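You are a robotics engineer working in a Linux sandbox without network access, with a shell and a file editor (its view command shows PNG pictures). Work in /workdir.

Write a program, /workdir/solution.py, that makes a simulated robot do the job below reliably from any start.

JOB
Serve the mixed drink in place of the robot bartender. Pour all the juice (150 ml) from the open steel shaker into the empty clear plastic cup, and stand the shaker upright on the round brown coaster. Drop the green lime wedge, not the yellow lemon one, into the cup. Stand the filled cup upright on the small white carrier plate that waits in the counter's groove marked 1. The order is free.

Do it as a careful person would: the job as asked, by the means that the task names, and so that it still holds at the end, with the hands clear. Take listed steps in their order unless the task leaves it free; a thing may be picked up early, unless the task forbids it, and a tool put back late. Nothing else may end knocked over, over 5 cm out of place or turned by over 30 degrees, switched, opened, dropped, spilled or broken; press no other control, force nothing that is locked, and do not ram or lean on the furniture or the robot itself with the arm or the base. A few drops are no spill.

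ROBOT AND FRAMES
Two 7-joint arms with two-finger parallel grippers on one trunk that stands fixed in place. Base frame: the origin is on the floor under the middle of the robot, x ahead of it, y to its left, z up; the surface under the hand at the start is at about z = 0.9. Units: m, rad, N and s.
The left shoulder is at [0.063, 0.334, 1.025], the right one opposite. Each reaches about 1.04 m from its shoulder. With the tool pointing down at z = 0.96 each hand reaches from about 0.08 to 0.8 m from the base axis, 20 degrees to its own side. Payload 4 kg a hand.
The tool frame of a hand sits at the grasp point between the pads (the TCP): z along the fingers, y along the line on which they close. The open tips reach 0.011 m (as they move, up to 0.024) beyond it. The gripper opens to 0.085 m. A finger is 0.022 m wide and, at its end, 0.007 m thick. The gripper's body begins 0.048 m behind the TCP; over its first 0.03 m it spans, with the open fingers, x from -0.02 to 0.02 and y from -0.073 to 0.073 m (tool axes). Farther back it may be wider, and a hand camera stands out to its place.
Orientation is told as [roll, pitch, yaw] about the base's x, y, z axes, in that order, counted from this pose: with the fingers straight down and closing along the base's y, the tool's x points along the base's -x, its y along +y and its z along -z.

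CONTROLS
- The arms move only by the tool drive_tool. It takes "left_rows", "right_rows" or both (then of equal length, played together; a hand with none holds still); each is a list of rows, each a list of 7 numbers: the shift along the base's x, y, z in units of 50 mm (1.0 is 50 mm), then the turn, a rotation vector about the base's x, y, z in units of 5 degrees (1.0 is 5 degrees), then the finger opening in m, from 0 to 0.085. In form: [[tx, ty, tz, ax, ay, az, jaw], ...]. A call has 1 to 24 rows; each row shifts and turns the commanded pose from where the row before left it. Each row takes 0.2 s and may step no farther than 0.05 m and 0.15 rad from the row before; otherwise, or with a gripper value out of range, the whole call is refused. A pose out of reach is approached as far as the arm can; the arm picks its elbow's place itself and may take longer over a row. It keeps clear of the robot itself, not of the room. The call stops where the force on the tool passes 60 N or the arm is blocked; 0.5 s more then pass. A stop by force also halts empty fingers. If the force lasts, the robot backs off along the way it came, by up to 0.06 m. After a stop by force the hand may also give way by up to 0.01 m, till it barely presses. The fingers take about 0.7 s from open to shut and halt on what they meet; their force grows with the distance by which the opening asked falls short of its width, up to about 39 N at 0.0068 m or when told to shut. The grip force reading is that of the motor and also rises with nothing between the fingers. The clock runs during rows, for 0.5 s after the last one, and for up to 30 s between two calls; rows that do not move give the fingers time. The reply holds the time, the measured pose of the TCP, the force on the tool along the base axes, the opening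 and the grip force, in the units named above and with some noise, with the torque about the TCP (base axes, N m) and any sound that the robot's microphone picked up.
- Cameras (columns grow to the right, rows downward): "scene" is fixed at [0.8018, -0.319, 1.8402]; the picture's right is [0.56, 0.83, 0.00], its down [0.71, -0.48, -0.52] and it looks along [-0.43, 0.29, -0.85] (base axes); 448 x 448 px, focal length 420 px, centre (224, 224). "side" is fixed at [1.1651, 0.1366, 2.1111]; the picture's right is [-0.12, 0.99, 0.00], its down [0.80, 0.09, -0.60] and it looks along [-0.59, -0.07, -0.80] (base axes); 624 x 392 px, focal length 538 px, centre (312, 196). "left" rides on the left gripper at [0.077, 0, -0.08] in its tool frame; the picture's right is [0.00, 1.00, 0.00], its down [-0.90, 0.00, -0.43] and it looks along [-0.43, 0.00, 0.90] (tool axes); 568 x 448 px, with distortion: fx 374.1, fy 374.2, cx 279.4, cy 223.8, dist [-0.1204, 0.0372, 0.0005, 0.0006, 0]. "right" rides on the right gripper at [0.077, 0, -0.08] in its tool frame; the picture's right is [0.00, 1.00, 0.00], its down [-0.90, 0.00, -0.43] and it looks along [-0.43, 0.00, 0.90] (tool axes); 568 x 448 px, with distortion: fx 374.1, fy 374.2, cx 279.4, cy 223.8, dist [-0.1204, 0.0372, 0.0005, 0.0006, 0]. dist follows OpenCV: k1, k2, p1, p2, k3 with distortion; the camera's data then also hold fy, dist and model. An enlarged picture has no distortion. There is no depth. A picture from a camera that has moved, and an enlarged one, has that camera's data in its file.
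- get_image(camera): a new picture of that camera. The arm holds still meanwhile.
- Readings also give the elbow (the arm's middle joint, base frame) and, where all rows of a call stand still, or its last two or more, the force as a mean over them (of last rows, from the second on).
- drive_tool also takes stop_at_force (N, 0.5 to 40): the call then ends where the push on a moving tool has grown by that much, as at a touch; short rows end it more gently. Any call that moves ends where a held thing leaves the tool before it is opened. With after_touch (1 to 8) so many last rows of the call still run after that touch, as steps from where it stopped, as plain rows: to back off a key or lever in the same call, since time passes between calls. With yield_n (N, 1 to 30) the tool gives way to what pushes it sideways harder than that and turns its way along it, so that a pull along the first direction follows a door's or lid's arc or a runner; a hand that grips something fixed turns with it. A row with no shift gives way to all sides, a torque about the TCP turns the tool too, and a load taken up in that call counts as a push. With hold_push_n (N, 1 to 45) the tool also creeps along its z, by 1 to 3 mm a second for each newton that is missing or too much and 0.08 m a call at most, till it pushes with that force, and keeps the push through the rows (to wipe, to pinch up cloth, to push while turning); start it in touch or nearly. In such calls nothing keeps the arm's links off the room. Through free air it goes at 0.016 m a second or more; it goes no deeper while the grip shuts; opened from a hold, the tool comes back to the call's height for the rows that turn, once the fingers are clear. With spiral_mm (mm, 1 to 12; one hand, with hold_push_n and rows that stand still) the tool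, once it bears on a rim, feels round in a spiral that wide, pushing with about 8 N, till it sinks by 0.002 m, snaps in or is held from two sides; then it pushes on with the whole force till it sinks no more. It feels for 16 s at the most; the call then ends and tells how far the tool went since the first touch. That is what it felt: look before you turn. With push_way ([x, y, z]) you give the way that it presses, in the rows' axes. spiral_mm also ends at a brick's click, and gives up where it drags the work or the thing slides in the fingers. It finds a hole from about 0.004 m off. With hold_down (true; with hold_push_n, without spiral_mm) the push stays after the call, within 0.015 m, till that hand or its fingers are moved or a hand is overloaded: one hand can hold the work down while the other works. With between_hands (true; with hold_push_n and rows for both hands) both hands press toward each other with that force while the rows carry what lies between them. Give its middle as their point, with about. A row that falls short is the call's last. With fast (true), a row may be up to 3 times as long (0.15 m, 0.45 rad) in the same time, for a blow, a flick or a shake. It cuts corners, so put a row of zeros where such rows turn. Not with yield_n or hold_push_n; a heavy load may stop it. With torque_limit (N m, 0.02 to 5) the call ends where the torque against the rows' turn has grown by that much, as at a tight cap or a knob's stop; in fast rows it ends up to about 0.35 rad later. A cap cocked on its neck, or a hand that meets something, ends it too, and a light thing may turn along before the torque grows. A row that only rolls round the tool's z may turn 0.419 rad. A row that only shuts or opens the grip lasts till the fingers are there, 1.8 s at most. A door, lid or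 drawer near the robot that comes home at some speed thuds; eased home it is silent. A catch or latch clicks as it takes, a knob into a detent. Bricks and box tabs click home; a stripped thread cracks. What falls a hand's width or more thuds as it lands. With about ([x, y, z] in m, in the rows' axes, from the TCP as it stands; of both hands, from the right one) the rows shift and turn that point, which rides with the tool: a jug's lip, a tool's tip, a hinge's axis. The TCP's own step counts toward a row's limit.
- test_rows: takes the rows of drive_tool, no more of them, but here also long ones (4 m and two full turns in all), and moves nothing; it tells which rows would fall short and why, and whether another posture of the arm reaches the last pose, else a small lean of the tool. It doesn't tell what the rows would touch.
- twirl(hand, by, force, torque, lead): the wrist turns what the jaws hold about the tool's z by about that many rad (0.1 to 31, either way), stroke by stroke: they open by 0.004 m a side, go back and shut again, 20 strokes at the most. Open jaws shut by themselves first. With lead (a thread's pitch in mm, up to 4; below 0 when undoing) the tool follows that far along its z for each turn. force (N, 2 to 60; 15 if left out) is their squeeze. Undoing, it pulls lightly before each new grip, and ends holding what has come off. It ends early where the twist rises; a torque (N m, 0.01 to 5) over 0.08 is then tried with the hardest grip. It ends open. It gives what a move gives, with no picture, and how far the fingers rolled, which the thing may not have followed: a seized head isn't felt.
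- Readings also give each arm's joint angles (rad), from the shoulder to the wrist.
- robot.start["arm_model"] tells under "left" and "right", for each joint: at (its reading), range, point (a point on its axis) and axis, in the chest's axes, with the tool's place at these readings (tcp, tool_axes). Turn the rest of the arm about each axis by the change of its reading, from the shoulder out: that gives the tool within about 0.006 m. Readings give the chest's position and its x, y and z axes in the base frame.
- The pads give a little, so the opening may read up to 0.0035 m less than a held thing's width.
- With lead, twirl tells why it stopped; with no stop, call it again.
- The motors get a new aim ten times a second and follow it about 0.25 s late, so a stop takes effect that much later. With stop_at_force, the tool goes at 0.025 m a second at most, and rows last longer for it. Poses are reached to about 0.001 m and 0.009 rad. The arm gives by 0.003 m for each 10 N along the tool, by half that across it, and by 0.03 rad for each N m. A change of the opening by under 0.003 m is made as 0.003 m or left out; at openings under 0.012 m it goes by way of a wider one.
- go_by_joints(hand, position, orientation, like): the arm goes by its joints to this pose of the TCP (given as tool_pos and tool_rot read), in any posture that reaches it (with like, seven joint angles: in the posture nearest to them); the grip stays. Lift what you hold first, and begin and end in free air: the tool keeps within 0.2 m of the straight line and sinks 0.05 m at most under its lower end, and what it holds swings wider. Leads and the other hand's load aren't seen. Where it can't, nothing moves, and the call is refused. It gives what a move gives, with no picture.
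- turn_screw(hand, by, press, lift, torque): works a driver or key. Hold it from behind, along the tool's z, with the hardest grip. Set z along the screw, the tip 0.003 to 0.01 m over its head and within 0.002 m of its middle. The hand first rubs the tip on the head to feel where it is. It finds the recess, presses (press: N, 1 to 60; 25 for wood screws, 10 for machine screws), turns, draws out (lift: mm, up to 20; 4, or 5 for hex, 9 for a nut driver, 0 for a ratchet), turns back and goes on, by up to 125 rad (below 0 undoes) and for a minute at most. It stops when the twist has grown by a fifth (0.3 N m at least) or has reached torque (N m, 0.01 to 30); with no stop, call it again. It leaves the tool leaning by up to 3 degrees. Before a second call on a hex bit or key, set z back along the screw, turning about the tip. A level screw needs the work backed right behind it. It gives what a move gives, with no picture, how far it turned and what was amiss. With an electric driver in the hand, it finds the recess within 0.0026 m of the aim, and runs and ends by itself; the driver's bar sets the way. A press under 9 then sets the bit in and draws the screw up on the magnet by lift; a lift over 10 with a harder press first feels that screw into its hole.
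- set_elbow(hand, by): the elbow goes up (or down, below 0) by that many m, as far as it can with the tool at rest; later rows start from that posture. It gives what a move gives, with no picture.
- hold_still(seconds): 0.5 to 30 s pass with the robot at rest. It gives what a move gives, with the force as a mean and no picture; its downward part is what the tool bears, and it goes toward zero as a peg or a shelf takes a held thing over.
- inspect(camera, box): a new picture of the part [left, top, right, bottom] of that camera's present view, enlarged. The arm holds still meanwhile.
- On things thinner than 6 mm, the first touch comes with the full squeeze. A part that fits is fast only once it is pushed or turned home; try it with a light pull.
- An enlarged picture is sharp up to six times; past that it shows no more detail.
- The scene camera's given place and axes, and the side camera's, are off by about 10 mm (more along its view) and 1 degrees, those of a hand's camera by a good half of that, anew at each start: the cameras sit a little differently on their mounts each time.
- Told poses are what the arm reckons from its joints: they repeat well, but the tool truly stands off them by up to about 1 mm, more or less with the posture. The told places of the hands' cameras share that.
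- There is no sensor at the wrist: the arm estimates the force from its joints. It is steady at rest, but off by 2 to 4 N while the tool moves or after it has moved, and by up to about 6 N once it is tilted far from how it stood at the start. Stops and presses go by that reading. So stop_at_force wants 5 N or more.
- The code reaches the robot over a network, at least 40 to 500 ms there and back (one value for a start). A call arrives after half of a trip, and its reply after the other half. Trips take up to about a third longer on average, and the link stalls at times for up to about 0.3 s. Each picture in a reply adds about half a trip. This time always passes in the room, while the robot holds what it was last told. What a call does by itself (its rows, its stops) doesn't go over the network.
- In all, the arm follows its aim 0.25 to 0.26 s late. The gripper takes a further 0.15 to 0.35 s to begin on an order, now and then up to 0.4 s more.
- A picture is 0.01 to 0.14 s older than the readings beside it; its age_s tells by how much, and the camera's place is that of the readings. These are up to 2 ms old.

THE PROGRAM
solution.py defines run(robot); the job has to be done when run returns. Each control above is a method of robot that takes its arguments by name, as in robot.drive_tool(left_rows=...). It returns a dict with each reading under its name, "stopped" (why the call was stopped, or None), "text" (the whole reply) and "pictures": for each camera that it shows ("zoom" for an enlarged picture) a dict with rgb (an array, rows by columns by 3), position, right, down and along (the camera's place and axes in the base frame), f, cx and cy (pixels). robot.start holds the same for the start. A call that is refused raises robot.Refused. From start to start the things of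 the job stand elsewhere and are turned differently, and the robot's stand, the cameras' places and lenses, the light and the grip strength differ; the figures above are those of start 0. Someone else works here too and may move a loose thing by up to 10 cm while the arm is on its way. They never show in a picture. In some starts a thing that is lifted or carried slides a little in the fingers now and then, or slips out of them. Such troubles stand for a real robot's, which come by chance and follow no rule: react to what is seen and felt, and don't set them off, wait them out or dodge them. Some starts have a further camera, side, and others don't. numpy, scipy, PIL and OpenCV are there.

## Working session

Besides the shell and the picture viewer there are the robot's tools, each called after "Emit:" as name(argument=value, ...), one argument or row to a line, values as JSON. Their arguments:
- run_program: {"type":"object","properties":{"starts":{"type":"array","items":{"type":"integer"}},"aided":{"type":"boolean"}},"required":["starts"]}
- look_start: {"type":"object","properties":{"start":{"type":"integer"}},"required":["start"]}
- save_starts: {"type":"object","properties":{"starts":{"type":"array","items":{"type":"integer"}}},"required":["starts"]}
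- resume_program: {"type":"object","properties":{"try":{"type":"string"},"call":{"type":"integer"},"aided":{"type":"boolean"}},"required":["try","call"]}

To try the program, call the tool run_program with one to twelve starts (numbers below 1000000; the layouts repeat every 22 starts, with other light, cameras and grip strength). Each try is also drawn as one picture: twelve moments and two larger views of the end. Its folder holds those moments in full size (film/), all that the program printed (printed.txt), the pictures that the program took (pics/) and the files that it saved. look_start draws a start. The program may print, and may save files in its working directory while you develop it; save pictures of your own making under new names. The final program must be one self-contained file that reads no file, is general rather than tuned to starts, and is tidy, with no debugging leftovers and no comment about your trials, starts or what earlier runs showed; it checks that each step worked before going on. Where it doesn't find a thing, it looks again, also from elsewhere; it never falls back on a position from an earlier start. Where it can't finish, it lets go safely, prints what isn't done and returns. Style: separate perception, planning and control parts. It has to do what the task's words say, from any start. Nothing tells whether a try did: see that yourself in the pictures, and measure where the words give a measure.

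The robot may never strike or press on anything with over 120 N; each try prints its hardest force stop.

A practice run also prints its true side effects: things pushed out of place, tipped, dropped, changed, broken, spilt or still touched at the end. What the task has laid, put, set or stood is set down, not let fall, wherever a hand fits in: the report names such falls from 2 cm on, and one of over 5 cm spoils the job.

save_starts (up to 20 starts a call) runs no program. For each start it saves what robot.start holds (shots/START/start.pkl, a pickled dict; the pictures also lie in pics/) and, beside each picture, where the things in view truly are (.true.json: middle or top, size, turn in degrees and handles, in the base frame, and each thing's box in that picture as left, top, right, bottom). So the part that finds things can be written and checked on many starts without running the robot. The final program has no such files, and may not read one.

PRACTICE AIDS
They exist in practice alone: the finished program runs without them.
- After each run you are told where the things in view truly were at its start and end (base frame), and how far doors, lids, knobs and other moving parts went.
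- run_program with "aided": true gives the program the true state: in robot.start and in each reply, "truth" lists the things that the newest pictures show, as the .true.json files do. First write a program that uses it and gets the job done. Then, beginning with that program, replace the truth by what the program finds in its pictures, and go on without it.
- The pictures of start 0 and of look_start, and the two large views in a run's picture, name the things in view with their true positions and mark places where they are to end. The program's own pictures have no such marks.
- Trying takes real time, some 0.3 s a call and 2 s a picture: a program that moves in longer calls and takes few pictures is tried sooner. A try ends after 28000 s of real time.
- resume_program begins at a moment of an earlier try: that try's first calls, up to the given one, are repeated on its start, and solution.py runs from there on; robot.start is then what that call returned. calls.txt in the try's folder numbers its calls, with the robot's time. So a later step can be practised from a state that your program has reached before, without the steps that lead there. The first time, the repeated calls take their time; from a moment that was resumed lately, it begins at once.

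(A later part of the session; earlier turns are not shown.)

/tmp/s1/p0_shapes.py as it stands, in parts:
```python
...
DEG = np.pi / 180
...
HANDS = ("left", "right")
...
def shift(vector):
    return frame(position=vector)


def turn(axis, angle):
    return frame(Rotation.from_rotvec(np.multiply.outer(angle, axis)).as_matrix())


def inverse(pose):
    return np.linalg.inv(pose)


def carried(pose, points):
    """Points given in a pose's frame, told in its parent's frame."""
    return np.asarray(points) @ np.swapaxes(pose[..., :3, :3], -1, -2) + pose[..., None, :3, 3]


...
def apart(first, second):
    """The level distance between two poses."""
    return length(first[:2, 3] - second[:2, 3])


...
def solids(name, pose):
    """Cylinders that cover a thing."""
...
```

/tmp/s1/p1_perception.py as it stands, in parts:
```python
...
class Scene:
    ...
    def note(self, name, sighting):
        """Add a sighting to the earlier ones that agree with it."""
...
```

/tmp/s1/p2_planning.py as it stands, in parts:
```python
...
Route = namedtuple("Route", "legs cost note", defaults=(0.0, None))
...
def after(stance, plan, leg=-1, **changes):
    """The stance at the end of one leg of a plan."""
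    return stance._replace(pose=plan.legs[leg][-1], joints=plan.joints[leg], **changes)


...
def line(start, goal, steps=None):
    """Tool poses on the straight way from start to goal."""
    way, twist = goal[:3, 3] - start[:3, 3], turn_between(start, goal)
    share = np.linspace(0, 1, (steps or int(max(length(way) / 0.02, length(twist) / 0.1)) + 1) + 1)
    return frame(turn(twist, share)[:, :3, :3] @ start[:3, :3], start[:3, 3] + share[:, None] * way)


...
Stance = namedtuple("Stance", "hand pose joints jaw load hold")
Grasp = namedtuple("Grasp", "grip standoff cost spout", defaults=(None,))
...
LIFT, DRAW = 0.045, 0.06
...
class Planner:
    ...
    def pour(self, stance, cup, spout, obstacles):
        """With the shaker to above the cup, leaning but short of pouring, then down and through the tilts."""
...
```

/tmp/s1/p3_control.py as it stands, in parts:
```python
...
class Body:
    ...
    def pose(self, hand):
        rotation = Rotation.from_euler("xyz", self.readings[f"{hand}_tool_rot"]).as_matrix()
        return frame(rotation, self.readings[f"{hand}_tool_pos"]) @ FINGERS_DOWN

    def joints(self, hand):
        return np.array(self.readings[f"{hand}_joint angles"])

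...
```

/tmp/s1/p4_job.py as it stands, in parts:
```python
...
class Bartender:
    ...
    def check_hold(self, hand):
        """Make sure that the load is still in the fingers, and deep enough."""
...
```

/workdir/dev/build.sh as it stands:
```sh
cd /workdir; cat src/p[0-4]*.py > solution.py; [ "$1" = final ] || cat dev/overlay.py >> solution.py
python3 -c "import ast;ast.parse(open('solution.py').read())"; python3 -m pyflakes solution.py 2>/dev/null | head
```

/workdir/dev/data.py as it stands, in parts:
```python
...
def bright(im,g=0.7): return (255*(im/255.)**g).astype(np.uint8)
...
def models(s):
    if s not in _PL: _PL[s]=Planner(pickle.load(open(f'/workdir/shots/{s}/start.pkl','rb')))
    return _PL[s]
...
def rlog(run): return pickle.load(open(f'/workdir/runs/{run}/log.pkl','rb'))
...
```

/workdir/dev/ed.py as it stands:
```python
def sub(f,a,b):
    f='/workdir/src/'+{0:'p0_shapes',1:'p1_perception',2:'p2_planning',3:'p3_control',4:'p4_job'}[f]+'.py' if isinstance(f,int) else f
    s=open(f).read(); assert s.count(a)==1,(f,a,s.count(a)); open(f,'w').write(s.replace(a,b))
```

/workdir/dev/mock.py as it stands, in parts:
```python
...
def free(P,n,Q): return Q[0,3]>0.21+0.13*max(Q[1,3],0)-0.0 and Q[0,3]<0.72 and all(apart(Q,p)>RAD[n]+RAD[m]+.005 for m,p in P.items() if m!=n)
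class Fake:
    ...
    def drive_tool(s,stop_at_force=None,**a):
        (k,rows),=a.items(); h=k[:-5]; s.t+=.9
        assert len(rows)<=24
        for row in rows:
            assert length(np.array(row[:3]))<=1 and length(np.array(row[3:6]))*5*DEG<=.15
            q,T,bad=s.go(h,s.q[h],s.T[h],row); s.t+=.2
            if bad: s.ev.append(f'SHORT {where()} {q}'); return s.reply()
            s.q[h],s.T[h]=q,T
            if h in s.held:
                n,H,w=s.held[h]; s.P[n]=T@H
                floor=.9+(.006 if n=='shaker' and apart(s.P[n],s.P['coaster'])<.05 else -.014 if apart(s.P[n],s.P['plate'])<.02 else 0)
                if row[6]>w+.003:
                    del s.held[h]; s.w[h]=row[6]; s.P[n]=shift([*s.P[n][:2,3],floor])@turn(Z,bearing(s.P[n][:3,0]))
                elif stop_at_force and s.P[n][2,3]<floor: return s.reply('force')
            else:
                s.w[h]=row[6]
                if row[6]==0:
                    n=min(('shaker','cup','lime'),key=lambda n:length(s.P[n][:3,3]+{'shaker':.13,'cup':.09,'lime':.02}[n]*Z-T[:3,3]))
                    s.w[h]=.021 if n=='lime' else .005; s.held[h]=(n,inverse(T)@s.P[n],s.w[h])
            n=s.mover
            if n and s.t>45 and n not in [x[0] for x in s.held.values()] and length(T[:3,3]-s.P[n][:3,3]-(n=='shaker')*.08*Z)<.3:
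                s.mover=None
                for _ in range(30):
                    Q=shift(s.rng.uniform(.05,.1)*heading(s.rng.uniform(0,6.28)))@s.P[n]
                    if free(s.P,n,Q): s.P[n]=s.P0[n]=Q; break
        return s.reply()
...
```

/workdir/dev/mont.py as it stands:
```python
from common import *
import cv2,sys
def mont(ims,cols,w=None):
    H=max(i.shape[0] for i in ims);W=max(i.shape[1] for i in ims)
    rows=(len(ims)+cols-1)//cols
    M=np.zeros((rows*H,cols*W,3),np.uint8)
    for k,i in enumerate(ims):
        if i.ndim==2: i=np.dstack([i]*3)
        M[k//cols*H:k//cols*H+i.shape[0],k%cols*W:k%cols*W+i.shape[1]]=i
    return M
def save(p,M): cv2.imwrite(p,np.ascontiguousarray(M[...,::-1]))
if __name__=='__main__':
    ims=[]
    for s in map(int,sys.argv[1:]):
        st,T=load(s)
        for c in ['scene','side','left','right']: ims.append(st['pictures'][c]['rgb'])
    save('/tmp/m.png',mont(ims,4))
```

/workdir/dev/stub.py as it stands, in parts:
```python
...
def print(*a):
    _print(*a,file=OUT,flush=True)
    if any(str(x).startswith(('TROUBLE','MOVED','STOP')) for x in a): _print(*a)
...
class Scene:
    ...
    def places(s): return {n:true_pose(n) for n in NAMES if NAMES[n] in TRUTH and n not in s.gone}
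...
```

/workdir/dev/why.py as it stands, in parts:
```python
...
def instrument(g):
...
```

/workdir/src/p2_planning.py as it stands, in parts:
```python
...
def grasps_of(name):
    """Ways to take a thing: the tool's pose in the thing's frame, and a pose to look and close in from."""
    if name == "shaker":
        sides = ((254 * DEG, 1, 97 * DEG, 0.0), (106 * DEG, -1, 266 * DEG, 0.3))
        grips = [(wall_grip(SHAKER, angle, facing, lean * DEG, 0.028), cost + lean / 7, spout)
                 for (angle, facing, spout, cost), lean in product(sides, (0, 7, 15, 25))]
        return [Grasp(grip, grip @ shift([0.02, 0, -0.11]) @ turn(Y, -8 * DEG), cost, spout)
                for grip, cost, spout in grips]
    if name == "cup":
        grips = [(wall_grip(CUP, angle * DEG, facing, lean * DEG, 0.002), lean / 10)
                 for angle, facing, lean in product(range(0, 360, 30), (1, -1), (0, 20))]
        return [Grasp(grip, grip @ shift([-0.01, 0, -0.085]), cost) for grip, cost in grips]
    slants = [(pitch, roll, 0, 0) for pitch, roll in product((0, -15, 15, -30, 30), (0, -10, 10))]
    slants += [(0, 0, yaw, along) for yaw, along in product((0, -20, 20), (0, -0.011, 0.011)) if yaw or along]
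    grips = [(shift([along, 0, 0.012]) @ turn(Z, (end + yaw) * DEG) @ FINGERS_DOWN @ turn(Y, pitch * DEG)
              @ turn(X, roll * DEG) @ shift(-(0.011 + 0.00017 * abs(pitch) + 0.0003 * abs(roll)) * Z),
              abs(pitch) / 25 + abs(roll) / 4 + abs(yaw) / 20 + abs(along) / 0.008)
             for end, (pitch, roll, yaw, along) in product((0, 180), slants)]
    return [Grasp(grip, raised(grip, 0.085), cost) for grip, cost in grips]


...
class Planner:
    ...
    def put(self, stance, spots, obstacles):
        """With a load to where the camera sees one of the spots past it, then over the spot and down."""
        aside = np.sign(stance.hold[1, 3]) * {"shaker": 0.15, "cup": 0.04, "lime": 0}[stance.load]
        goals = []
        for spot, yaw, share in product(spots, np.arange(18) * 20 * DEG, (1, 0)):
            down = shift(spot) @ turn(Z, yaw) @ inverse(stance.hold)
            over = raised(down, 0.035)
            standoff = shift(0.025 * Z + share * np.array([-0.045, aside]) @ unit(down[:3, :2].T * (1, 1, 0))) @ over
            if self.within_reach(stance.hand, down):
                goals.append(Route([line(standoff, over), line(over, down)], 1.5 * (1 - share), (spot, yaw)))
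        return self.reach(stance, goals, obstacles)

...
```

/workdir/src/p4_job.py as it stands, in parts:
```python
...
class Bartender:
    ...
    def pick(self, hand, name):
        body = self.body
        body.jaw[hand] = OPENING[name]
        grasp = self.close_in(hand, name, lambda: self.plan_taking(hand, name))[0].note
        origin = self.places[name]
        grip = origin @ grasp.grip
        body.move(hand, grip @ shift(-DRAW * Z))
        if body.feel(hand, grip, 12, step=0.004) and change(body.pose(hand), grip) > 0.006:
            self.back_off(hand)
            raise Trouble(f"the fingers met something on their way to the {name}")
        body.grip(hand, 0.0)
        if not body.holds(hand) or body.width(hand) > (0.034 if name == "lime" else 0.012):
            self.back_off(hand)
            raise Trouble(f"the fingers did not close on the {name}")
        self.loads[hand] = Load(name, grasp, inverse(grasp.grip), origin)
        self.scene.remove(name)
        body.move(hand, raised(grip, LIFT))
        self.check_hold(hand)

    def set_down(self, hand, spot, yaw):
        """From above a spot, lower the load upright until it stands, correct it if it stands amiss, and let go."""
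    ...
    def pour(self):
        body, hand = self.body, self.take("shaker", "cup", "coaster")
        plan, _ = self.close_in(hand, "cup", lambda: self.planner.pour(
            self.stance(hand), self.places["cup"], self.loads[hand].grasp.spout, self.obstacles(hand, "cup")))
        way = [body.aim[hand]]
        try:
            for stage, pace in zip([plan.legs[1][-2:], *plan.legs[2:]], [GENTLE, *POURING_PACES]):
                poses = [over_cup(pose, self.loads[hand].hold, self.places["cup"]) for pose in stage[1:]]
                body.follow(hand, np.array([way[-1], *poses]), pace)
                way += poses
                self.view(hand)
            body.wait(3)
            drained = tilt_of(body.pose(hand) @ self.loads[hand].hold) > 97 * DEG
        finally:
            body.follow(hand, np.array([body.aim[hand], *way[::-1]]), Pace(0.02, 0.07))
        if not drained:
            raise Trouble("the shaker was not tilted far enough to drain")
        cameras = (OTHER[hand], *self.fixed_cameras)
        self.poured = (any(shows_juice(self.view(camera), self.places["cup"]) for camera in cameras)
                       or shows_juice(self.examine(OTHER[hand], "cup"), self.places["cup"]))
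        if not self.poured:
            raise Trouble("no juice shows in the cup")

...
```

Emit:
run_program(
  starts=[3,9,5,8,4,10,11,12],
  aided=true,
)

```text
start 3: the program ran to its end; ended at 302 s after 155 calls; force stops 0; side effects: none; picture: runs/020_start3/film.png
truly, at the start (base frame, m): left steel shaker middle [0.537, 0.393, 0.982], turned 160.0 degrees; clear plastic cup middle [0.535, 0.046, 0.947], turned 104.0 degrees; coaster middle [0.699, 0.512, 0.903], turned 35.0 degrees; lime wedge middle [0.375, 0.165, 0.91], turned -69.0 degrees; first lane plate top [0.511, -0.27, 0.886], turned -90.0 degrees; left steel shaker lid middle [0.517, 0.34, 1.115], turned to 95.0 degrees (shut 0.0, open 105.0); left steel shaker clip middle [0.516, 0.469, 1.039], turned to 50.0 degrees (shut 0.0, open 50.0); first lane carrier middle [0.529, -0.272, 0.885], slid to 0.9 (shut 0.0, open 0.9)
truly, at the end (base frame, m): left steel shaker middle [0.696, 0.507, 0.988], turned -156.0 degrees; clear plastic cup middle [0.508, -0.27, 0.933], turned 18.0 degrees; coaster middle [0.7, 0.512, 0.903], turned 35.0 degrees; lime wedge middle [0.511, -0.276, 0.898], turned -126.0 degrees; first lane plate top [0.512, -0.27, 0.886], turned -90.0 degrees; left steel shaker clip middle [0.628, 0.548, 1.045], turned to 50.0 degrees (shut 0.0, open 50.0)
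truly, parts that move: left steel shaker lid turns from 0 (shut) to 105 (open) degrees: 95 at the start, 94.4 to 96.5 on the way, 96.5 at the end; left steel shaker clip turns from 0 (shut) to 50 (open) degrees: 50 at the start, 50 to 50 on the way, 50 at the end; first lane carrier slides from 0 (shut) to 900 (open) mm: 900 at the start, 899.1 to 900 on the way, 899.4 at the end

start 9: the program ran to its end; ended at 288 s after 144 calls; force stops 0; side effects: none; picture: runs/020_start9/film.png
truly, at the start (base frame, m): left steel shaker middle [0.354, 0.26, 0.982], turned -14.0 degrees; clear plastic cup middle [0.373, -0.012, 0.947], turned 45.0 degrees; coaster middle [0.29, 0.495, 0.903], turned -138.0 degrees; lime wedge middle [0.605, 0.036, 0.91], turned 104.0 degrees; first lane plate top [0.461, -0.27, 0.886], turned -90.0 degrees; left steel shaker lid middle [0.368, 0.315, 1.115], turned to 95.0 degrees (shut 0.0, open 105.0); left steel shaker clip middle [0.384, 0.187, 1.039], turned to 50.0 degrees (shut 0.0, open 50.0); lemon wedge middle [0.6, 0.28, 0.912], turned -90.0 degrees; first lane carrier middle [0.479, -0.272, 0.885], slid to 0.9 (shut 0.0, open 0.9)
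truly, at the end (base frame, m): left steel shaker middle [0.285, 0.496, 0.988], turned 49.0 degrees; clear plastic cup middle [0.462, -0.269, 0.933], turned 46.0 degrees; coaster middle [0.29, 0.495, 0.903], turned -138.0 degrees; lime wedge middle [0.457, -0.273, 0.897], turned 146.0 degrees; first lane plate top [0.461, -0.27, 0.886], turned -90.0 degrees; left steel shaker lid middle [0.242, 0.533, 1.121], turned to 95.1 degrees (shut 0.0, open 105.0); left steel shaker clip middle [0.364, 0.488, 1.045], turned to 50.0 degrees (shut 0.0, open 50.0)
truly, parts that move: left steel shaker lid turns from 0 (shut) to 105 (open) degrees: 95 at the start, 95 to 95.1 on the way, 95.1 at the end; left steel shaker clip turns from 0 (shut) to 50 (open) degrees: 50 at the start, 50 to 50 on the way, 50 at the end; first lane carrier slides from 0 (shut) to 900 (open) mm: 900 at the start, 900 to 900 on the way, 900 at the end

start 5: the program ran to its end; ended at 364 s after 175 calls; force stops 0; side effects: none; picture: runs/020_start5/film.png
truly, at the start (base frame, m): left steel shaker middle [0.423, 0.107, 0.982], turned -95.0 degrees; clear plastic cup middle [0.4, -0.155, 0.947], turned -90.0 degrees; coaster middle [0.602, 0.392, 0.903], turned -2.0 degrees; lime wedge middle [0.441, 0.002, 0.91], turned 120.0 degrees; first lane plate top [0.461, -0.27, 0.886], turned -90.0 degrees; left steel shaker lid middle [0.479, 0.102, 1.115], turned to 95.0 degrees (shut 0.0, open 105.0); left steel shaker clip middle [0.354, 0.067, 1.039], turned to 50.0 degrees (shut 0.0, open 50.0); first lane carrier middle [0.479, -0.272, 0.885], slid to 0.9 (shut 0.0, open 0.9); lemon wedge middle [0.6, 0.045, 0.912], turned -90.0 degrees
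truly, at the end (base frame, m): left steel shaker middle [0.603, 0.393, 0.988], turned 89.0 degrees; clear plastic cup middle [0.463, -0.27, 0.933], turned -133.0 degrees; coaster middle [0.601, 0.392, 0.903], turned -2.0 degrees; lime wedge middle [0.465, -0.276, 0.898], turned 32.0 degrees; first lane plate top [0.461, -0.27, 0.886], turned -90.0 degrees; left steel shaker lid middle [0.546, 0.393, 1.121], turned to 96.3 degrees (shut 0.0, open 105.0)
truly, parts that move: left steel shaker lid turns from 0 (shut) to 105 (open) degrees: 95 at the start, 95 to 96.3 on the way, 96.3 at the end; left steel shaker clip turns from 0 (shut) to 50 (open) degrees: 50 at the start, 50 to 50 on the way, 50 at the end; first lane carrier slides from 0 (shut) to 900 (open) mm: 900 at the start, 899.5 to 900 on the way, 899.6 at the end
66 TROUBLE the shaker has slid too far in the fingers

start 8: the program ran to its end; ended at 311 s after 143 calls; force stops 0; side effects: none; picture: runs/020_start8/film.png
truly, at the start (base frame, m): left steel shaker middle [0.218, 0.055, 0.982], turned -73.0 degrees; clear plastic cup middle [0.241, -0.11, 0.947], turned -12.0 degrees; coaster middle [0.449, 0.215, 0.903], turned 12.0 degrees; lime wedge middle [0.347, -0.027, 0.91], turned -153.0 degrees; first lane plate top [0.411, -0.319, 0.886], turned -90.0 degrees; left steel shaker lid middle [0.272, 0.071, 1.115], turned to 95.0 degrees (shut 0.0, open 105.0); left steel shaker clip middle [0.17, -0.009, 1.039], turned to 50.0 degrees (shut 0.0, open 50.0); lemon wedge middle [0.409, 0.1, 0.912], turned -90.0 degrees; first lane carrier middle [0.429, -0.322, 0.885], slid to 0.9 (shut 0.0, open 0.9)
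truly, at the end (base frame, m): left steel shaker middle [0.447, 0.212, 0.988], turned 130.0 degrees; clear plastic cup middle [0.409, -0.321, 0.933], turned -30.0 degrees; coaster middle [0.45, 0.214, 0.903], turned 12.0 degrees; lime wedge middle [0.41, -0.328, 0.897], turned -168.0 degrees; first lane plate top [0.413, -0.32, 0.886], turned -90.0 degrees
truly, parts that move: left steel shaker lid turns from 0 (shut) to 105 (open) degrees: 95 at the start, 95 to 95.7 on the way, 95.7 at the end; left steel shaker clip turns from 0 (shut) to 50 (open) degrees: 50 at the start, 50 to 50 on the way, 50 at the end; first lane carrier slides from 0 (shut) to 900 (open) mm: 900 at the start, 898.1 to 900 on the way, 898.2 at the end

start 4: the program ran to its end; ended at 293 s after 140 calls; force stops 0; side effects: none; picture: runs/020_start4/film.png
truly, at the start (base frame, m): left steel shaker middle [0.496, 0.07, 0.982], turned 158.0 degrees; clear plastic cup middle [0.415, -0.077, 0.947], turned -157.0 degrees; coaster middle [0.592, 0.389, 0.903], turned -161.0 degrees; lime wedge middle [0.62, 0.14, 0.91], turned 120.0 degrees; first lane plate top [0.411, -0.319, 0.886], turned -90.0 degrees; left steel shaker lid middle [0.474, 0.018, 1.115], turned to 95.0 degrees (shut 0.0, open 105.0); left steel shaker clip middle [0.478, 0.147, 1.039], turned to 50.0 degrees (shut 0.0, open 50.0); first lane carrier middle [0.429, -0.322, 0.885], slid to 0.9 (shut 0.0, open 0.9)
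truly, at the end (base frame, m): left steel shaker middle [0.597, 0.39, 0.988], turned -88.0 degrees; clear plastic cup middle [0.412, -0.318, 0.933], turned -146.0 degrees; coaster middle [0.592, 0.389, 0.903], turned -161.0 degrees; lime wedge middle [0.402, -0.321, 0.899], turned 136.0 degrees; first lane plate top [0.411, -0.32, 0.886], turned -90.0 degrees; left steel shaker clip middle [0.533, 0.342, 1.045], turned to 50.0 degrees (shut 0.0, open 50.0)
truly, parts that move: left steel shaker lid turns from 0 (shut) to 105 (open) degrees: 95 at the start, 94.5 to 95 on the way, 94.6 at the end; left steel shaker clip turns from 0 (shut) to 50 (open) degrees: 50 at the start, 50 to 50 on the way, 50 at the end; first lane carrier slides from 0 (shut) to 900 (open) mm: 900 at the start, 899.9 to 900 on the way, 899.9 at the end

start 10: the program ran to its end; ended at 265 s after 143 calls; force stops 0; side effects: none; picture: runs/020_start10/film.png
truly, at the start (base frame, m): left steel shaker middle [0.281, 0.104, 0.982], turned -83.0 degrees; clear plastic cup middle [0.378, -0.062, 0.947], turned 163.0 degrees; coaster middle [0.447, 0.247, 0.903], turned -175.0 degrees; lime wedge middle [0.502, -0.007, 0.91], turned 43.0 degrees; first lane plate top [0.461, -0.32, 0.886], turned -90.0 degrees; left steel shaker lid middle [0.337, 0.11, 1.115], turned to 95.0 degrees (shut 0.0, open 105.0); left steel shaker clip middle [0.222, 0.05, 1.039], turned to 50.0 degrees (shut 0.0, open 50.0); lemon wedge middle [0.506, 0.1, 0.912], turned -90.0 degrees; first lane carrier middle [0.479, -0.322, 0.885], slid to 0.9 (shut 0.0, open 0.9)
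truly, at the end (base frame, m): left steel shaker middle [0.453, 0.249, 0.988], turned -69.0 degrees; clear plastic cup middle [0.461, -0.319, 0.933], turned 162.0 degrees; coaster middle [0.448, 0.247, 0.903], turned -175.0 degrees; lime wedge middle [0.474, -0.326, 0.902], turned 58.0 degrees; first lane plate top [0.462, -0.32, 0.886], turned -90.0 degrees
truly, parts that move: left steel shaker lid turns from 0 (shut) to 105 (open) degrees: 95 at the start, 94.8 to 95.2 on the way, 95.2 at the end; left steel shaker clip turns from 0 (shut) to 50 (open) degrees: 50 at the start, 50 to 50 on the way, 50 at the end; first lane carrier slides from 0 (shut) to 900 (open) mm: 900 at the start, 899.2 to 900 on the way, 899.2 at the end

start 11: the program ran to its end; ended at 307 s after 142 calls; force stops 0; side effects: none; picture: runs/020_start11/film.png
truly, at the start (base frame, m): left steel shaker middle [0.4, 0.354, 0.982], turned 104.0 degrees; clear plastic cup middle [0.486, -0.025, 0.947], turned -126.0 degrees; coaster middle [0.559, 0.5, 0.903], turned 95.0 degrees; lime wedge middle [0.636, 0.115, 0.91], turned 91.0 degrees; first lane plate top [0.511, -0.32, 0.886], turned -90.0 degrees; left steel shaker lid middle [0.345, 0.34, 1.115], turned to 95.0 degrees (shut 0.0, open 105.0); left steel shaker clip middle [0.452, 0.414, 1.039], turned to 50.0 degrees (shut 0.0, open 50.0); first lane carrier middle [0.529, -0.322, 0.885], slid to 0.9 (shut 0.0, open 0.9); lemon wedge middle [0.65, 0.221, 0.912], turned -90.0 degrees
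truly, at the end (base frame, m): left steel shaker middle [0.556, 0.497, 0.988], turned 130.0 degrees; clear plastic cup middle [0.514, -0.318, 0.933], turned -112.0 degrees; coaster middle [0.559, 0.5, 0.903], turned 95.0 degrees; lime wedge middle [0.514, -0.317, 0.897], turned 53.0 degrees; first lane plate top [0.512, -0.32, 0.886], turned -90.0 degrees; left steel shaker lid middle [0.513, 0.461, 1.121], turned to 94.7 degrees (shut 0.0, open 105.0); left steel shaker clip middle [0.576, 0.574, 1.045], turned to 50.0 degrees (shut 0.0, open 50.0)
truly, parts that move: left steel shaker lid turns from 0 (shut) to 105 (open) degrees: 95 at the start, 94.7 to 95 on the way, 94.7 at the end; left steel shaker clip turns from 0 (shut) to 50 (open) degrees: 50 at the start, 50 to 50 on the way, 50 at the end; first lane carrier slides from 0 (shut) to 900 (open) mm: 900 at the start, 899.5 to 900 on the way, 899.5 at the end

start 12: the program ran to its end; ended at 326 s after 166 calls; force stops 0; side effects: none; picture: runs/020_start12/film.png
truly, at the start (base frame, m): left steel shaker middle [0.331, 0.142, 0.982], turned -147.0 degrees; clear plastic cup middle [0.244, -0.075, 0.947], turned 13.0 degrees; coaster middle [0.444, 0.35, 0.903], turned -39.0 degrees; lime wedge middle [0.506, -0.084, 0.91], turned -125.0 degrees; first lane plate top [0.411, -0.319, 0.886], turned -90.0 degrees; left steel shaker lid middle [0.361, 0.095, 1.115], turned to 95.0 degrees (shut 0.0, open 105.0); left steel shaker clip middle [0.257, 0.172, 1.039], turned to 50.0 degrees (shut 0.0, open 50.0); first lane carrier middle [0.429, -0.322, 0.885], slid to 0.9 (shut 0.0, open 0.9); lemon wedge middle [0.593, 0.1, 0.912], turned -90.0 degrees
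truly, at the end (base frame, m): left steel shaker middle [0.447, 0.349, 0.988], turned -111.0 degrees; clear plastic cup middle [0.411, -0.321, 0.933], turned 35.0 degrees; coaster middle [0.444, 0.35, 0.903], turned -38.0 degrees; lime wedge middle [0.418, -0.319, 0.897], turned -69.0 degrees; first lane plate top [0.411, -0.319, 0.886], turned -90.0 degrees; left steel shaker clip middle [0.371, 0.329, 1.045], turned to 50.0 degrees (shut 0.0, open 50.0); left steel shaker lid middle [0.5, 0.329, 1.121], turned to 94.7 degrees (shut 0.0, open 105.0)
truly, parts that move: left steel shaker lid turns from 0 (shut) to 105 (open) degrees: 95 at the start, 94.7 to 95.1 on the way, 94.7 at the end; left steel shaker clip turns from 0 (shut) to 50 (open) degrees: 50 at the start, 50 to 50 on the way, 50 at the end; first lane carrier slides from 0 (shut) to 900 (open) mm: 900 at the start, 899.7 to 900 on the way, 899.7 at the end
38 STOP stopped in row 8 (left hand): the held thing left the tool; the comman
38 TROUBLE the left arm was stopped: stopped in row 8 (left hand): the held thing left the tool; the commanded pose is now the measured one
38 DOUBT lime let_go
61 JUMP lime [ 0.235 -0.066  0.908] 93 6.3 1 err [-0.7  7.6] -173
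74 NOWAY left find_way/close_in/pick/take/pour
84 NOWAY left find_way/close_in/pour
```

```bash
cd /workdir; awk '$1>=22 && $1<=41 || $1>=64 && $1<=100' runs/020_start12/out.txt | grep -v "note \(lemon\|coaster\|plate\)" | cut -c1-250; grep -h untwist runs/020*/out.txt | head -4; for s in 3 9 5 8 4 10 11 12; do echo -n "$s: "; grep " held [sc]" runs/020_start$s/out.txt | awk '{printf "%s%s/%s ",substr($3,1,1),$5,$7}'; echo; done; cd dev; python3 - <<'E'
from data import *
ims=[]
for run in ('020_start12','016_start18'):
  for e in rlog(run):
    if e['tag'].endswith('add_lime') and e['camera'] in HANDS and e['stances'][e['camera']][4]:
        st=Stance(*e['stances'][e['camera']]); print(e['n'],e['tag'],carried(inverse(st.pose),[e['truth']['lime wedge']['centre']]),st.jaw,e['truth']['lime wedge']['tilt'],st.pose[:3,2:].T); ims.append(bright(e['picture']['rgb']))
save('/tmp/m.png',mont(ims,2))
E
```

```text
22 note shaker [0.329 0.147 0.9  ] -58 1.4 1 err [ 1.6 -0.5] -1
22 note lime [ 0.506 -0.081  0.9  ] 54 5.0 1 err [0.2 3. ] 179
22 note cup [ 0.244 -0.073  0.9  ] 0 2.4 1 err [0.4 2.4] 0
22 note shaker [0.329 0.147 0.9  ] -58 1.4 2 err [ 1.6 -0.5] -1
22 note lime [ 0.505 -0.081  0.9  ] 55 6.7 2 err [-0.8  2.8] -180
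22 note lime [ 0.506 -0.081  0.9  ] 55 5.0 3 err [-0.4  2.9] -180
22 note cup [ 0.245 -0.073  0.9  ] 0 2.3 2 err [0.7 2.1] 0
22 note cup [ 0.245 -0.073  0.9  ] 0 2.4 3 err [0.6 2.1] 0
22 travel left find_way/examine/take/add_lime 31 [0.3, 0.3]
26 note cup [ 0.244 -0.074  0.9  ] 0 1.3 4 err [0.4 1.2] 0
26 travel left find_way/close_in/pick/take/add_lime 3 [0.5, 1.0]
29 note lime [ 0.504 -0.085  0.9  ] 54 2.0 4 err [-1.7 -1.1] 179
34 travel left find_way/close_in/bring/add_lime 36 [0.2, 0.2]
37 note cup [ 0.244 -0.075  0.9  ] 0 0.8 4 err [0.3 0.3] 0
38 STOP stopped in row 8 (left hand): the held thing left the tool; the comman
38 TROUBLE the left arm was stopped: stopped in row 8 (left hand): the held thing left the tool; the commanded pose is now the measured one
38 DOUBT lime let_go
40 travel left back_off/let_go 72 [0.0, 0.0]
65 travel left find_way/examine/take/pour 51 [0.1, 0.2]
68 travel left find_way/examine/take/pour 32 [0.1, 0.1]
71 note shaker [0.329 0.147 0.9  ] -58 1.7 4 err [ 1.3 -0.2] -1
71 travel left find_way/examine/take/pour 30 [0.2, 0.5]
74 note shaker [0.329 0.147 0.9  ] -58 1.9 4 err [0.9 0. ] -1
74 travel left find_way/close_in/pick/take/pour 0 []
74 NOWAY left find_way/close_in/pick/take/pour
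74 travel left rest/find_way/close_in/pick/take/pour 12 [0.3, 0.4]
76 travel left find_way/close_in/pick/take/pour 3 [3.1, 3.8]
79 note shaker [0.329 0.147 0.9  ] -57 1.2 4 err [0.8 0.1] 0
84 held shaker slide 2 swing 0 tilt 1 err [ 1. -1. -1.] true tilt 1 0.0044
84 travel left find_way/close_in/pour 0 []
84 NOWAY left find_way/close_in/pour
84 travel left rest/find_way/close_in/pour 19 [0.4, 0.4]
86 travel left find_way/close_in/pour 7 [1.4, 1.4]
90 held shaker slide 2 swing 0 tilt 55 err [ 2. -1. -2.] true tilt 54 0.0044
90 travel right watch/close_in/pour 19 [0.2, 0.4]
95 held shaker slide 2 swing 0 tilt 55 err [ 1. -1. -2.] true tilt 54 0.0044
97 held shaker slide 2 swing 0 tilt 67 err [ 1. -2. -1.] true tilt 68 0.0044
100 held shaker slide 2 swing 0 tilt 76 err [ 1. -1. -2.] true tilt 76 0.0048
42 untwist right [-0.375, 0.0, 0.567, 1.279, -0.002, 1.602, 0.044] 82.5
143 untwist right [-0.311, -0.003, 0.627, 1.281, 0.003, 1.6, 0.499] 265.1
108 untwist left [-0.881, 0.012, 0.051, 1.265, 0.002, 1.6, 0.766] 245.6
51 untwist left [-0.333, -0.003, 0.606, 1.286, 0.0, 1.597, -0.003] 95.1
3: s-1/-1 s3/0 s3/0 s3/0 s3/0 s3/0 s3/0 s3/0 s0/-2 s1/-1 s0/-1 c0/0 c7/1 c7/1 c7/1 
9: s0/1 s1/1 s2/1 s1/1 s2/1 s1/2 s2/2 s1/2 s0/1 s-1/1 s-1/1 c1/-1 c0/0 c0/0 c-1/0 
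5: s27/2 s28/3 s28/2 s2/0 s9/2 s9/2 s10/2 s10/2 s9/2 s9/2 s10/2 s10/2 s13/2 s17/3 c-1/0 c-1/0 c-1/0 c-1/0 
8: s1/0 s4/2 s7/5 s6/5 s6/5 s11/7 s11/7 s11/7 s9/5 s9/6 s9/5 c-1/-1 c-1/-1 c-1/-2 c-1/-2 
4: s8/4 s9/7 s11/7 s11/7 s11/7 s11/7 s10/7 s10/7 s10/7 s9/6 s9/6 c1/0 c6/0 c5/0 c5/0 
10: s0/0 s1/0 s4/3 s9/6 s9/6 s9/6 s8/5 s8/5 s6/6 s5/5 s5/5 c3/0 c4/0 c3/0 c3/0 
11: s1/-1 s2/0 s2/0 s4/0 s4/0 s4/0 s4/0 s5/1 s2/0 s1/0 s3/0 c1/0 c1/0 c1/-1 c1/-1 
12: s2/0 s2/0 s2/0 s2/0 s2/0 s2/0 s1/2 s0/2 s11/5 s12/4 s12/4 c0/1 c1/1 c0/1 c0/1 
34 check_hold/pick/take/add_lime [[-0.002  0.     0.014]] 0.0212 1 [[-0.001 -0.002 -1.   ]
 [ 0.504 -0.085  0.968]]
37 close_in/bring/add_lime [[-0.003 -0.     0.013]] 0.0212 1 [[ 0.001 -0.004 -1.   ]
 [ 0.257 -0.052  1.068]]
35 pick/take/add_lime [[-0.004 -0.001  0.017]] 0.0191 3 [[ 0.001  0.003 -1.   ]
 [ 0.5    0.059  0.972]]
38 close_in/add_lime [[-0.003 -0.001  0.017]] 0.0187 5 [[ 0.004  0.001 -1.   ]
 [ 0.553 -0.082  1.068]]
```

View /tmp/m.png

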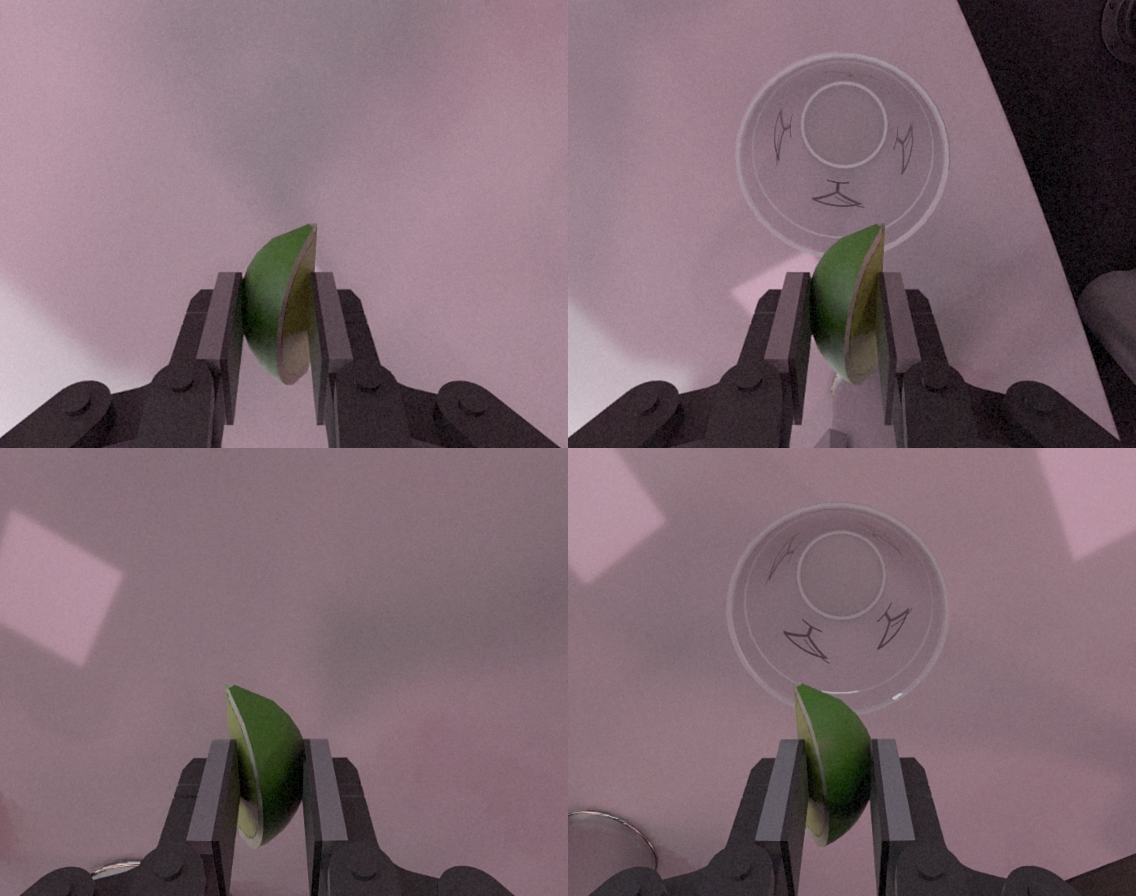

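```bash
sleep 500; wc -l /tmp/mock1.txt; grep -c " ok " /tmp/mock1.txt; grep "shaker'" /tmp/mock1.txt | sed "s/'u': [0-9]*,* *//; s/close_in/ci/g; s/'//g" | cut -c1-460; grep -A8 Traceback /tmp/mock1.txt | tail -20
```

```text
111 /tmp/mock1.txt
105
23 ok 273 cpu21 {TROUBLE the lime lies beside the cup: 1, } {shaker: (0.5, 0.15, 174), cup: (0.35, -0.02, 0), coaster: (0.38, 0.35, 0), lime: (0.26, -0.02, 121)}
22 ok 265 cpu25 {TROUBLE the lime lies beside the cup: 1} {shaker: (0.25, 0.09, 49), cup: (0.58, 0.0, 0), coaster: (0.35, 0.46, 0), lime: (0.6, 0.12, 93), lemon: (0.6, 0.26, 168)}
27 ok 274 cpu37 {TROUBLE the lime lies beside the cup: 1, TROUBLE neither hand can take the lime from where it is: 1} {shaker: (0.41, 0.14, 99), cup: (0.36, -0.18, 0), coaster: (0.64, 0.38, 0), lime: (0.53, -0.01, 49), lemon: (0.59, 0.07, -173)}
28 FAIL 88 cpu15 {TROUBLE neither hand can take the shaker from where it is: 6} {shaker: (0.52, 0.02, 169), cup: (0.37, -0.19, 0), coaster: (0.62, 0.25, 0), lime: (0.69, -0.05, -66)}
41 ok 339 cpu37 {TROUBLE the lime lies beside the cup: 1, cost9 right ci/pick/take/pour: 1, noway right ci/bring/stand: 2, TROUBLE the right arm has no clear way to the coaster: 1, SHORT back_off/set_down/stand [-0.07  1.06 -0.33  0.    0.33  2.08  0.  ]: 1, TROUBLE the left arm was stopped: it fell short: 1, TROUBLE neither hand can take the shaker from where it is: 4} {shaker: (0.46, 0.04, 118), cup: (0.5, 0.2, 0), coaster: (0.7, 0.33, 0), lime: (0.61, 0
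44 ok 262 cpu31 {TROUBLE the lime lies beside the cup: 1, TROUBLE neither hand can take the lime from where it is: 1} {shaker: (0.23, 0.09, 163), cup: (0.6, -0.02, 0), coaster: (0.29, 0.42, 0), lime: (0.69, 0.25, -137), lemon: (0.64, 0.31, -12)}
43 ok 268 cpu48 {noway left ci/pick/take/pour: 1} {shaker: (0.21, 0.01, -85), cup: (0.26, -0.16, 0), coaster: (0.59, 0.35, 0), lime: (0.37, 0.01, -140), lemon: (0.46, 0.03, 73)}
48 ok 258 cpu26 {cost6 left ci/pick/take/add_lime: 1, } {shaker: (0.49, 0.08, -107), cup: (0.4, -0.02, 0), coaster: (0.6, 0.39, 0), lime: (0.6, 0.11, -29)}
49 ok 264 cpu31 {TROUBLE the lime lies beside the cup: 1} {shaker: (0.41, 0.11, -44), cup: (0.41, -0.14, 0), coaster: (0.62, 0.43, 0), lime: (0.37, -0.0, -9), lemon: (0.62, 0.01, 37)}
50 ok 322 cpu28 {cost9 right ci/pick/take/pour: 1, noway right ci/bring/stand: 2, TROUBLE the right arm has no clear way to the coaster: 1} {shaker: (0.45, 0.02, 90), cup: (0.44, -0.18, 0), coaster: (0.55, 0.22, 0), lime: (0.65, -0.0, 143)}
55 ok 267 cpu25 {TROUBLE the lime lies beside the cup: 1} {shaker: (0.43, 0.38, 93), cup: (0.46, -0.03, 0), coaster: (0.58, 0.54, 0), lime: (0.68, 0.06, 128), lemon: (0.61, 0.21, 119)}
57 ok 264 cpu61 {TROUBLE the lime lies beside the cup: 1, } {shaker: (0.32, 0.09, -138), cup: (0.31, -0.06, 0), coaster: (0.51, 0.46, 0), lime: (0.24, -0.11, 30), lemon: (0.5, 0.14, -72)}
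60 ok 262 cpu33 {TROUBLE the lime lies beside the cup: 1, TROUBLE neither hand can take the lime from where it is: 1} {shaker: (0.31, 0.12, -25), cup: (0.39, -0.07, 0), coaster: (0.56, 0.31, 0), lime: (0.49, 0.16, -43)}
61 ok 296 cpu28 {SHORT back_off/set_down/stand [-0.14  1.04  0.14  0.02 -0.21  1.98 -2.61]: 1, TROUBLE the left arm was stopped: it fell short: 1} {shaker: (0.24, 0.18, 164), cup: (0.27, -0.09, 0), coaster: (0.71, 0.36, 0), lime: (0.64, 0.02, -116), lemon: (0.5, 0.11, 176)}
62 ok 268 cpu32 {TROUBLE the lime lies beside the cup: 1, } {shaker: (0.49, 0.25, 120), cup: (0.56, -0.08, 0), coaster: (0.28, 0.47, 0), lime: (0.52, 0.01, -121), lemon: (0.6, 0.23, -114)}
63 ok 320 cpu32 {cost10 right ci/pick/take/pour: 1, noway right ci/bring/stand: 2, TROUBLE the right arm has no clear way to the coaster: 1, } {shaker: (0.47, 0.02, 135), cup: (0.47, 0.16, 0), coaster: (0.68, 0.31, 0), lime: (0.63, 0.02, 149)}
64 ok 264 cpu39 {cost6 left ci/pick/take/pour: 1} {shaker: (0.4, 0.23, 33), cup: (0.5, 0.1, 0), coaster: (0.39, 0.44, 0), lime: (0.63, 0.08, 8), lemon: (0.6, 0.26, 12)}
70 ok 245 cpu30 {TROUBLE neither hand can take the lime from where it is: 2} {shaker: (0.49, 0.09, -176), cup: (0.45, -0.06, 0), coaster: (0.63, 0.32, 0), lime: (0.6, 0.1, 64)}
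73 ok 283 cpu33 {TROUBLE the lime lies beside the cup: 1, TROUBLE neither hand can take the lime from where it is: 1} {shaker: (0.35, 0.21, -56), cup: (0.33, -0.09, 0), coaster: (0.49, 0.41, 0), lime: (0.64, -0.04, 160), lemon: (0.6, 0.16, 132)}
74 ok 266 cpu25 {cost5 left ci/pick/take/pour: 1} {shaker: (0.25, 0.06, 81), cup: (0.25, -0.1, 0), coaster: (0.41, 0.23, 0), lime: (0.37, -0.03, 13), lemon: (0.42, 0.14, 14)}
77 ok 266 cpu22 {TROUBLE the lime lies beside the cup: 1} {shaker: (0.42, 0.36, 102), cup: (0.47, -0.04, 0), coaster: (0.58, 0.47, 0), lime: (0.71, 0.09, 128), lemon: (0.62, 0.21, 43)}
85 ok 224 cpu18 {SHORT back_off/set_down/stand [ 0.07  1.03  0.18  0.01 -0.18  2.1  -0.35]: 1, noway left back_off/set_down/stand: 1, noway left examine/stand: 1, noway left rest/examine/stand: 2, TROUBLE the left hand gets no good look at the shaker: 1, noway left rest/best_hand/take/stand: 10, TROUBLE neither hand can take the shaker from where it is: 5, noway left rest/examine/take/stand: 3, noway left rest/ci/pick/take/stand: 1, noway left rest/ci/brin
86 ok 250 cpu17 {cost7 right ci/pick/take/add_lime: 1} {shaker: (0.4, 0.2, -129), cup: (0.5, 0.06, 0), coaster: (0.39, 0.4, 0), lime: (0.6, 0.09, 121), lemon: (0.59, 0.25, 75)}
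90 ok 251 cpu22 {cost6 left ci/pick/take/add_lime: 1, } {shaker: (0.36, 0.3, -57), cup: (0.49, -0.07, 0), coaster: (0.62, 0.42, 0), lime: (0.37, -0.06, 43), lemon: (0.65, 0.09, -22)}
91 ok 264 cpu20 {cost6 left ci/pick/take/pour: 1} {shaker: (0.52, 0.43, 5), cup: (0.52, 0.07, 0), coaster: (0.72, 0.6, 0), lime: (0.38, 0.14, 52)}
92 ok 233 cpu23 {TROUBLE neither hand can take the lime from where it is: 2} {shaker: (0.5, 0.04, -166), cup: (0.4, -0.11, 0), coaster: (0.5, 0.36, 0), lime: (0.58, 0.11, 12)}
93 ok 272 cpu32 {TROUBLE the lime lies beside the cup: 1, TROUBLE neither hand can take the lime from where it is: 1} {shaker: (0.46, 0.11, -20), cup: (0.39, -0.14, 0), coaster: (0.64, 0.39, 0), lime: (0.43, 0.0, 9), lemon: (0.63, 0.01, 160)}
94 ok 337 cpu20 {cost10 right ci/pick/take/pour: 1, noway right ci/bring/stand: 2, TROUBLE the right arm has no clear way to the coaster: 1} {shaker: (0.47, 0.01, 153), cup: (0.37, -0.17, 0), coaster: (0.59, 0.25, 0), lime: (0.65, -0.01, -69)}
114 ok 250 cpu25 {cost8 right ci/pick/take/add_lime: 1, } {shaker: (0.51, 0.04, -136), cup: (0.45, -0.11, 0), coaster: (0.59, 0.39, 0), lime: (0.62, 0.11, 54)}
121 ok 295 cpu29 {TROUBLE the lime lies beside the cup: 1, TROUBLE neither hand can take the lime from where it is: 1} {shaker: (0.41, 0.34, -49), cup: (0.49, -0.02, 0), coaster: (0.55, 0.49, 0), lime: (0.62, 0.19, 153), lemon: (0.69, 0.21, 26)}
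```

```bash
cd /workdir/dev; cat > dbg.py <<'E'
from data import *
import data,why; why.instrument(vars(data))
L={e['n']:e for e in rlog('020_start12')}; pl=models(12)
e=L[74]; places=e['places']; places.pop('lime',None)
things=lambda *but:[so for n,p in places.items() if n not in but for so in solids(n,p)]
def W(): r={a[0]+b:v for (a,b),v in why.WHY.items()}; why.WHY.clear(); return r
for h in HANDS:
    st=Stance(*e['stances'][h]); print(h,st.pose[:3,3],st.joints)
    tk=pl.take(st,'shaker',places['shaker'],things('shaker')); print(W())
    for take in tk[:4]:
        ld=after(st,take,jaw=.006,load='shaker',hold=inverse(take.note.grip))
        po=pl.pour(ld,places['cup'],take.note.spout,things('shaker','cup'))
        print('  take',round(take.cost,1),round(take.note.cost,1),take.joints[-1],'pours',len(po),[round(float(p.cost),1) for p in po[:2]],W())
st=Stance(*L[84]['stances']['left']); print(st.joints); print(len(pl.pour(st,places['cup'],97*DEG if st.hold[1,3]>0 else 266*DEG,things('shaker','cup'))),W())
print(L[90]['stances']['left'][2])
E
python3 dbg.py
```

```text
left [0.229 0.223 1.236] [-0.518 -0.726 -0.063  1.808 -0.548  1.642 -0.309]
{'fjoint5': 4, 'froomarm': 7, 'lroomarm': 4, 'fjoint6': 22, 'ljoint6': 1}
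  take 1.4 0.3 [-1.682 -0.729 -1.188  1.677 -0.678  1.74  -1.936] pours 0 [] {'froomarm': 169, 'fjoint5': 310, 'froomhand': 40, 'ljoint5': 53, 'fmiss': 34, 'fjoint3': 9}
  take 2.8 1.3 [-1.599 -0.687 -1.109  1.773 -0.725  1.654 -1.905] pours 0 [] {'froomarm': 210, 'fjoint5': 267, 'froomhand': 43, 'ljoint5': 51, 'fjoint6': 17, 'fmiss': 22, 'fjoint3': 5}
  take 4.3 3.6 [-1.017 -0.478 -0.795  2.053 -0.776  1.476 -1.475] pours 0 [] {'froomhand': 54, 'froomarm': 99, 'fjoint5': 359, 'lroomarm': 3, 'ljoint5': 20, 'fmiss': 18, 'fjoint6': 32}
  take 4.3 2.4 [-1.454 -0.601 -1.028  1.885 -0.753  1.508 -1.902] pours 0 [] {'froomarm': 210, 'fjoint5': 182, 'fjoint6': 33, 'froomhand': 81, 'ljoint5': 60, 'fmiss': 40, 'fjoint3': 9}
right [ 0.3  -0.66  1.24] [-0.305 -0.098  0.625  1.407 -0.009  1.386  0.412]
{'fjoint5': 155, 'froomarm': 34, 'fmiss': 5, 'fjoint6': 34, 'froomhand': 12}
[-1.044 -0.335 -1.325  1.772 -0.326  1.459 -2.098]
0 {'froomhand': 65, 'fjoint5': 351, 'fjoint6': 61, 'ljoint5': 13, 'froomarm': 15, 'fjoint2': 21, 'lroomarm': 13, 'fjoint3': 1}
[ 0.159  0.497 -0.995  1.459 -0.541  1.384 -2.674]
```

```bash
cd /workdir/dev; pkill -f mock.py; python3 - <<'E'
from ed import sub
sub(2,"""        return [Grasp(grip, grip @ shift([0.02, 0, -0.11]) @ turn(Y, -8 * DEG), cost, spout)
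                for grip, cost, spout in grips]
""","""        standoffs = ((shift([0.02, 0, -0.11]) @ turn(Y, -8 * DEG), 0), (shift(-0.08 * Z), 1.5))
        return [Grasp(grip, grip @ standoff, cost + poor_sight, spout)
                for (grip, cost, spout), (standoff, poor_sight) in product(grips, standoffs)]
""")
sub(2,"""                goals.append(Route([line(standoff, over), line(over, down)], 1.5 * (1 - share), (spot, yaw)))
""","""                legs = [line(standoff, over), line(over, down), line(down, down @ shift(-DRAW * Z))]
                goals.append(Route(legs, 1.5 * (1 - share), (spot, yaw)))
""")
sub(2,"then over the spot and down.","then over the spot, down and off.")
sub(4,"""        way = [body.aim[hand]]
""","""        self.check_hold(hand)
        way = [body.aim[hand]]
""")
sub('mock.py',"if free(s.P,n,Q): s.P[n]=s.P0[n]=Q; break","""inside=apart(s.P['lime'],s.P['cup'])<.03
                    if n=='lime' and inside: break
                    if free({k:v for k,v in s.P.items() if k!='lime' or not inside},n,Q):
                        if inside and n=='cup': s.P['lime']=Q
                        s.P[n]=s.P0[n]=Q; break""")
E
sh build.sh; rm -rf /tmp/s1; cp -r ../src /tmp/s1; SRC=/tmp/s1 JIT=0.04 nohup nice python3 mock.py "[28,41,61,85,50,63,94,43]+list(range(132,300))" > /tmp/mock1.txt 2>&1 &
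```

```text
(no output)
```

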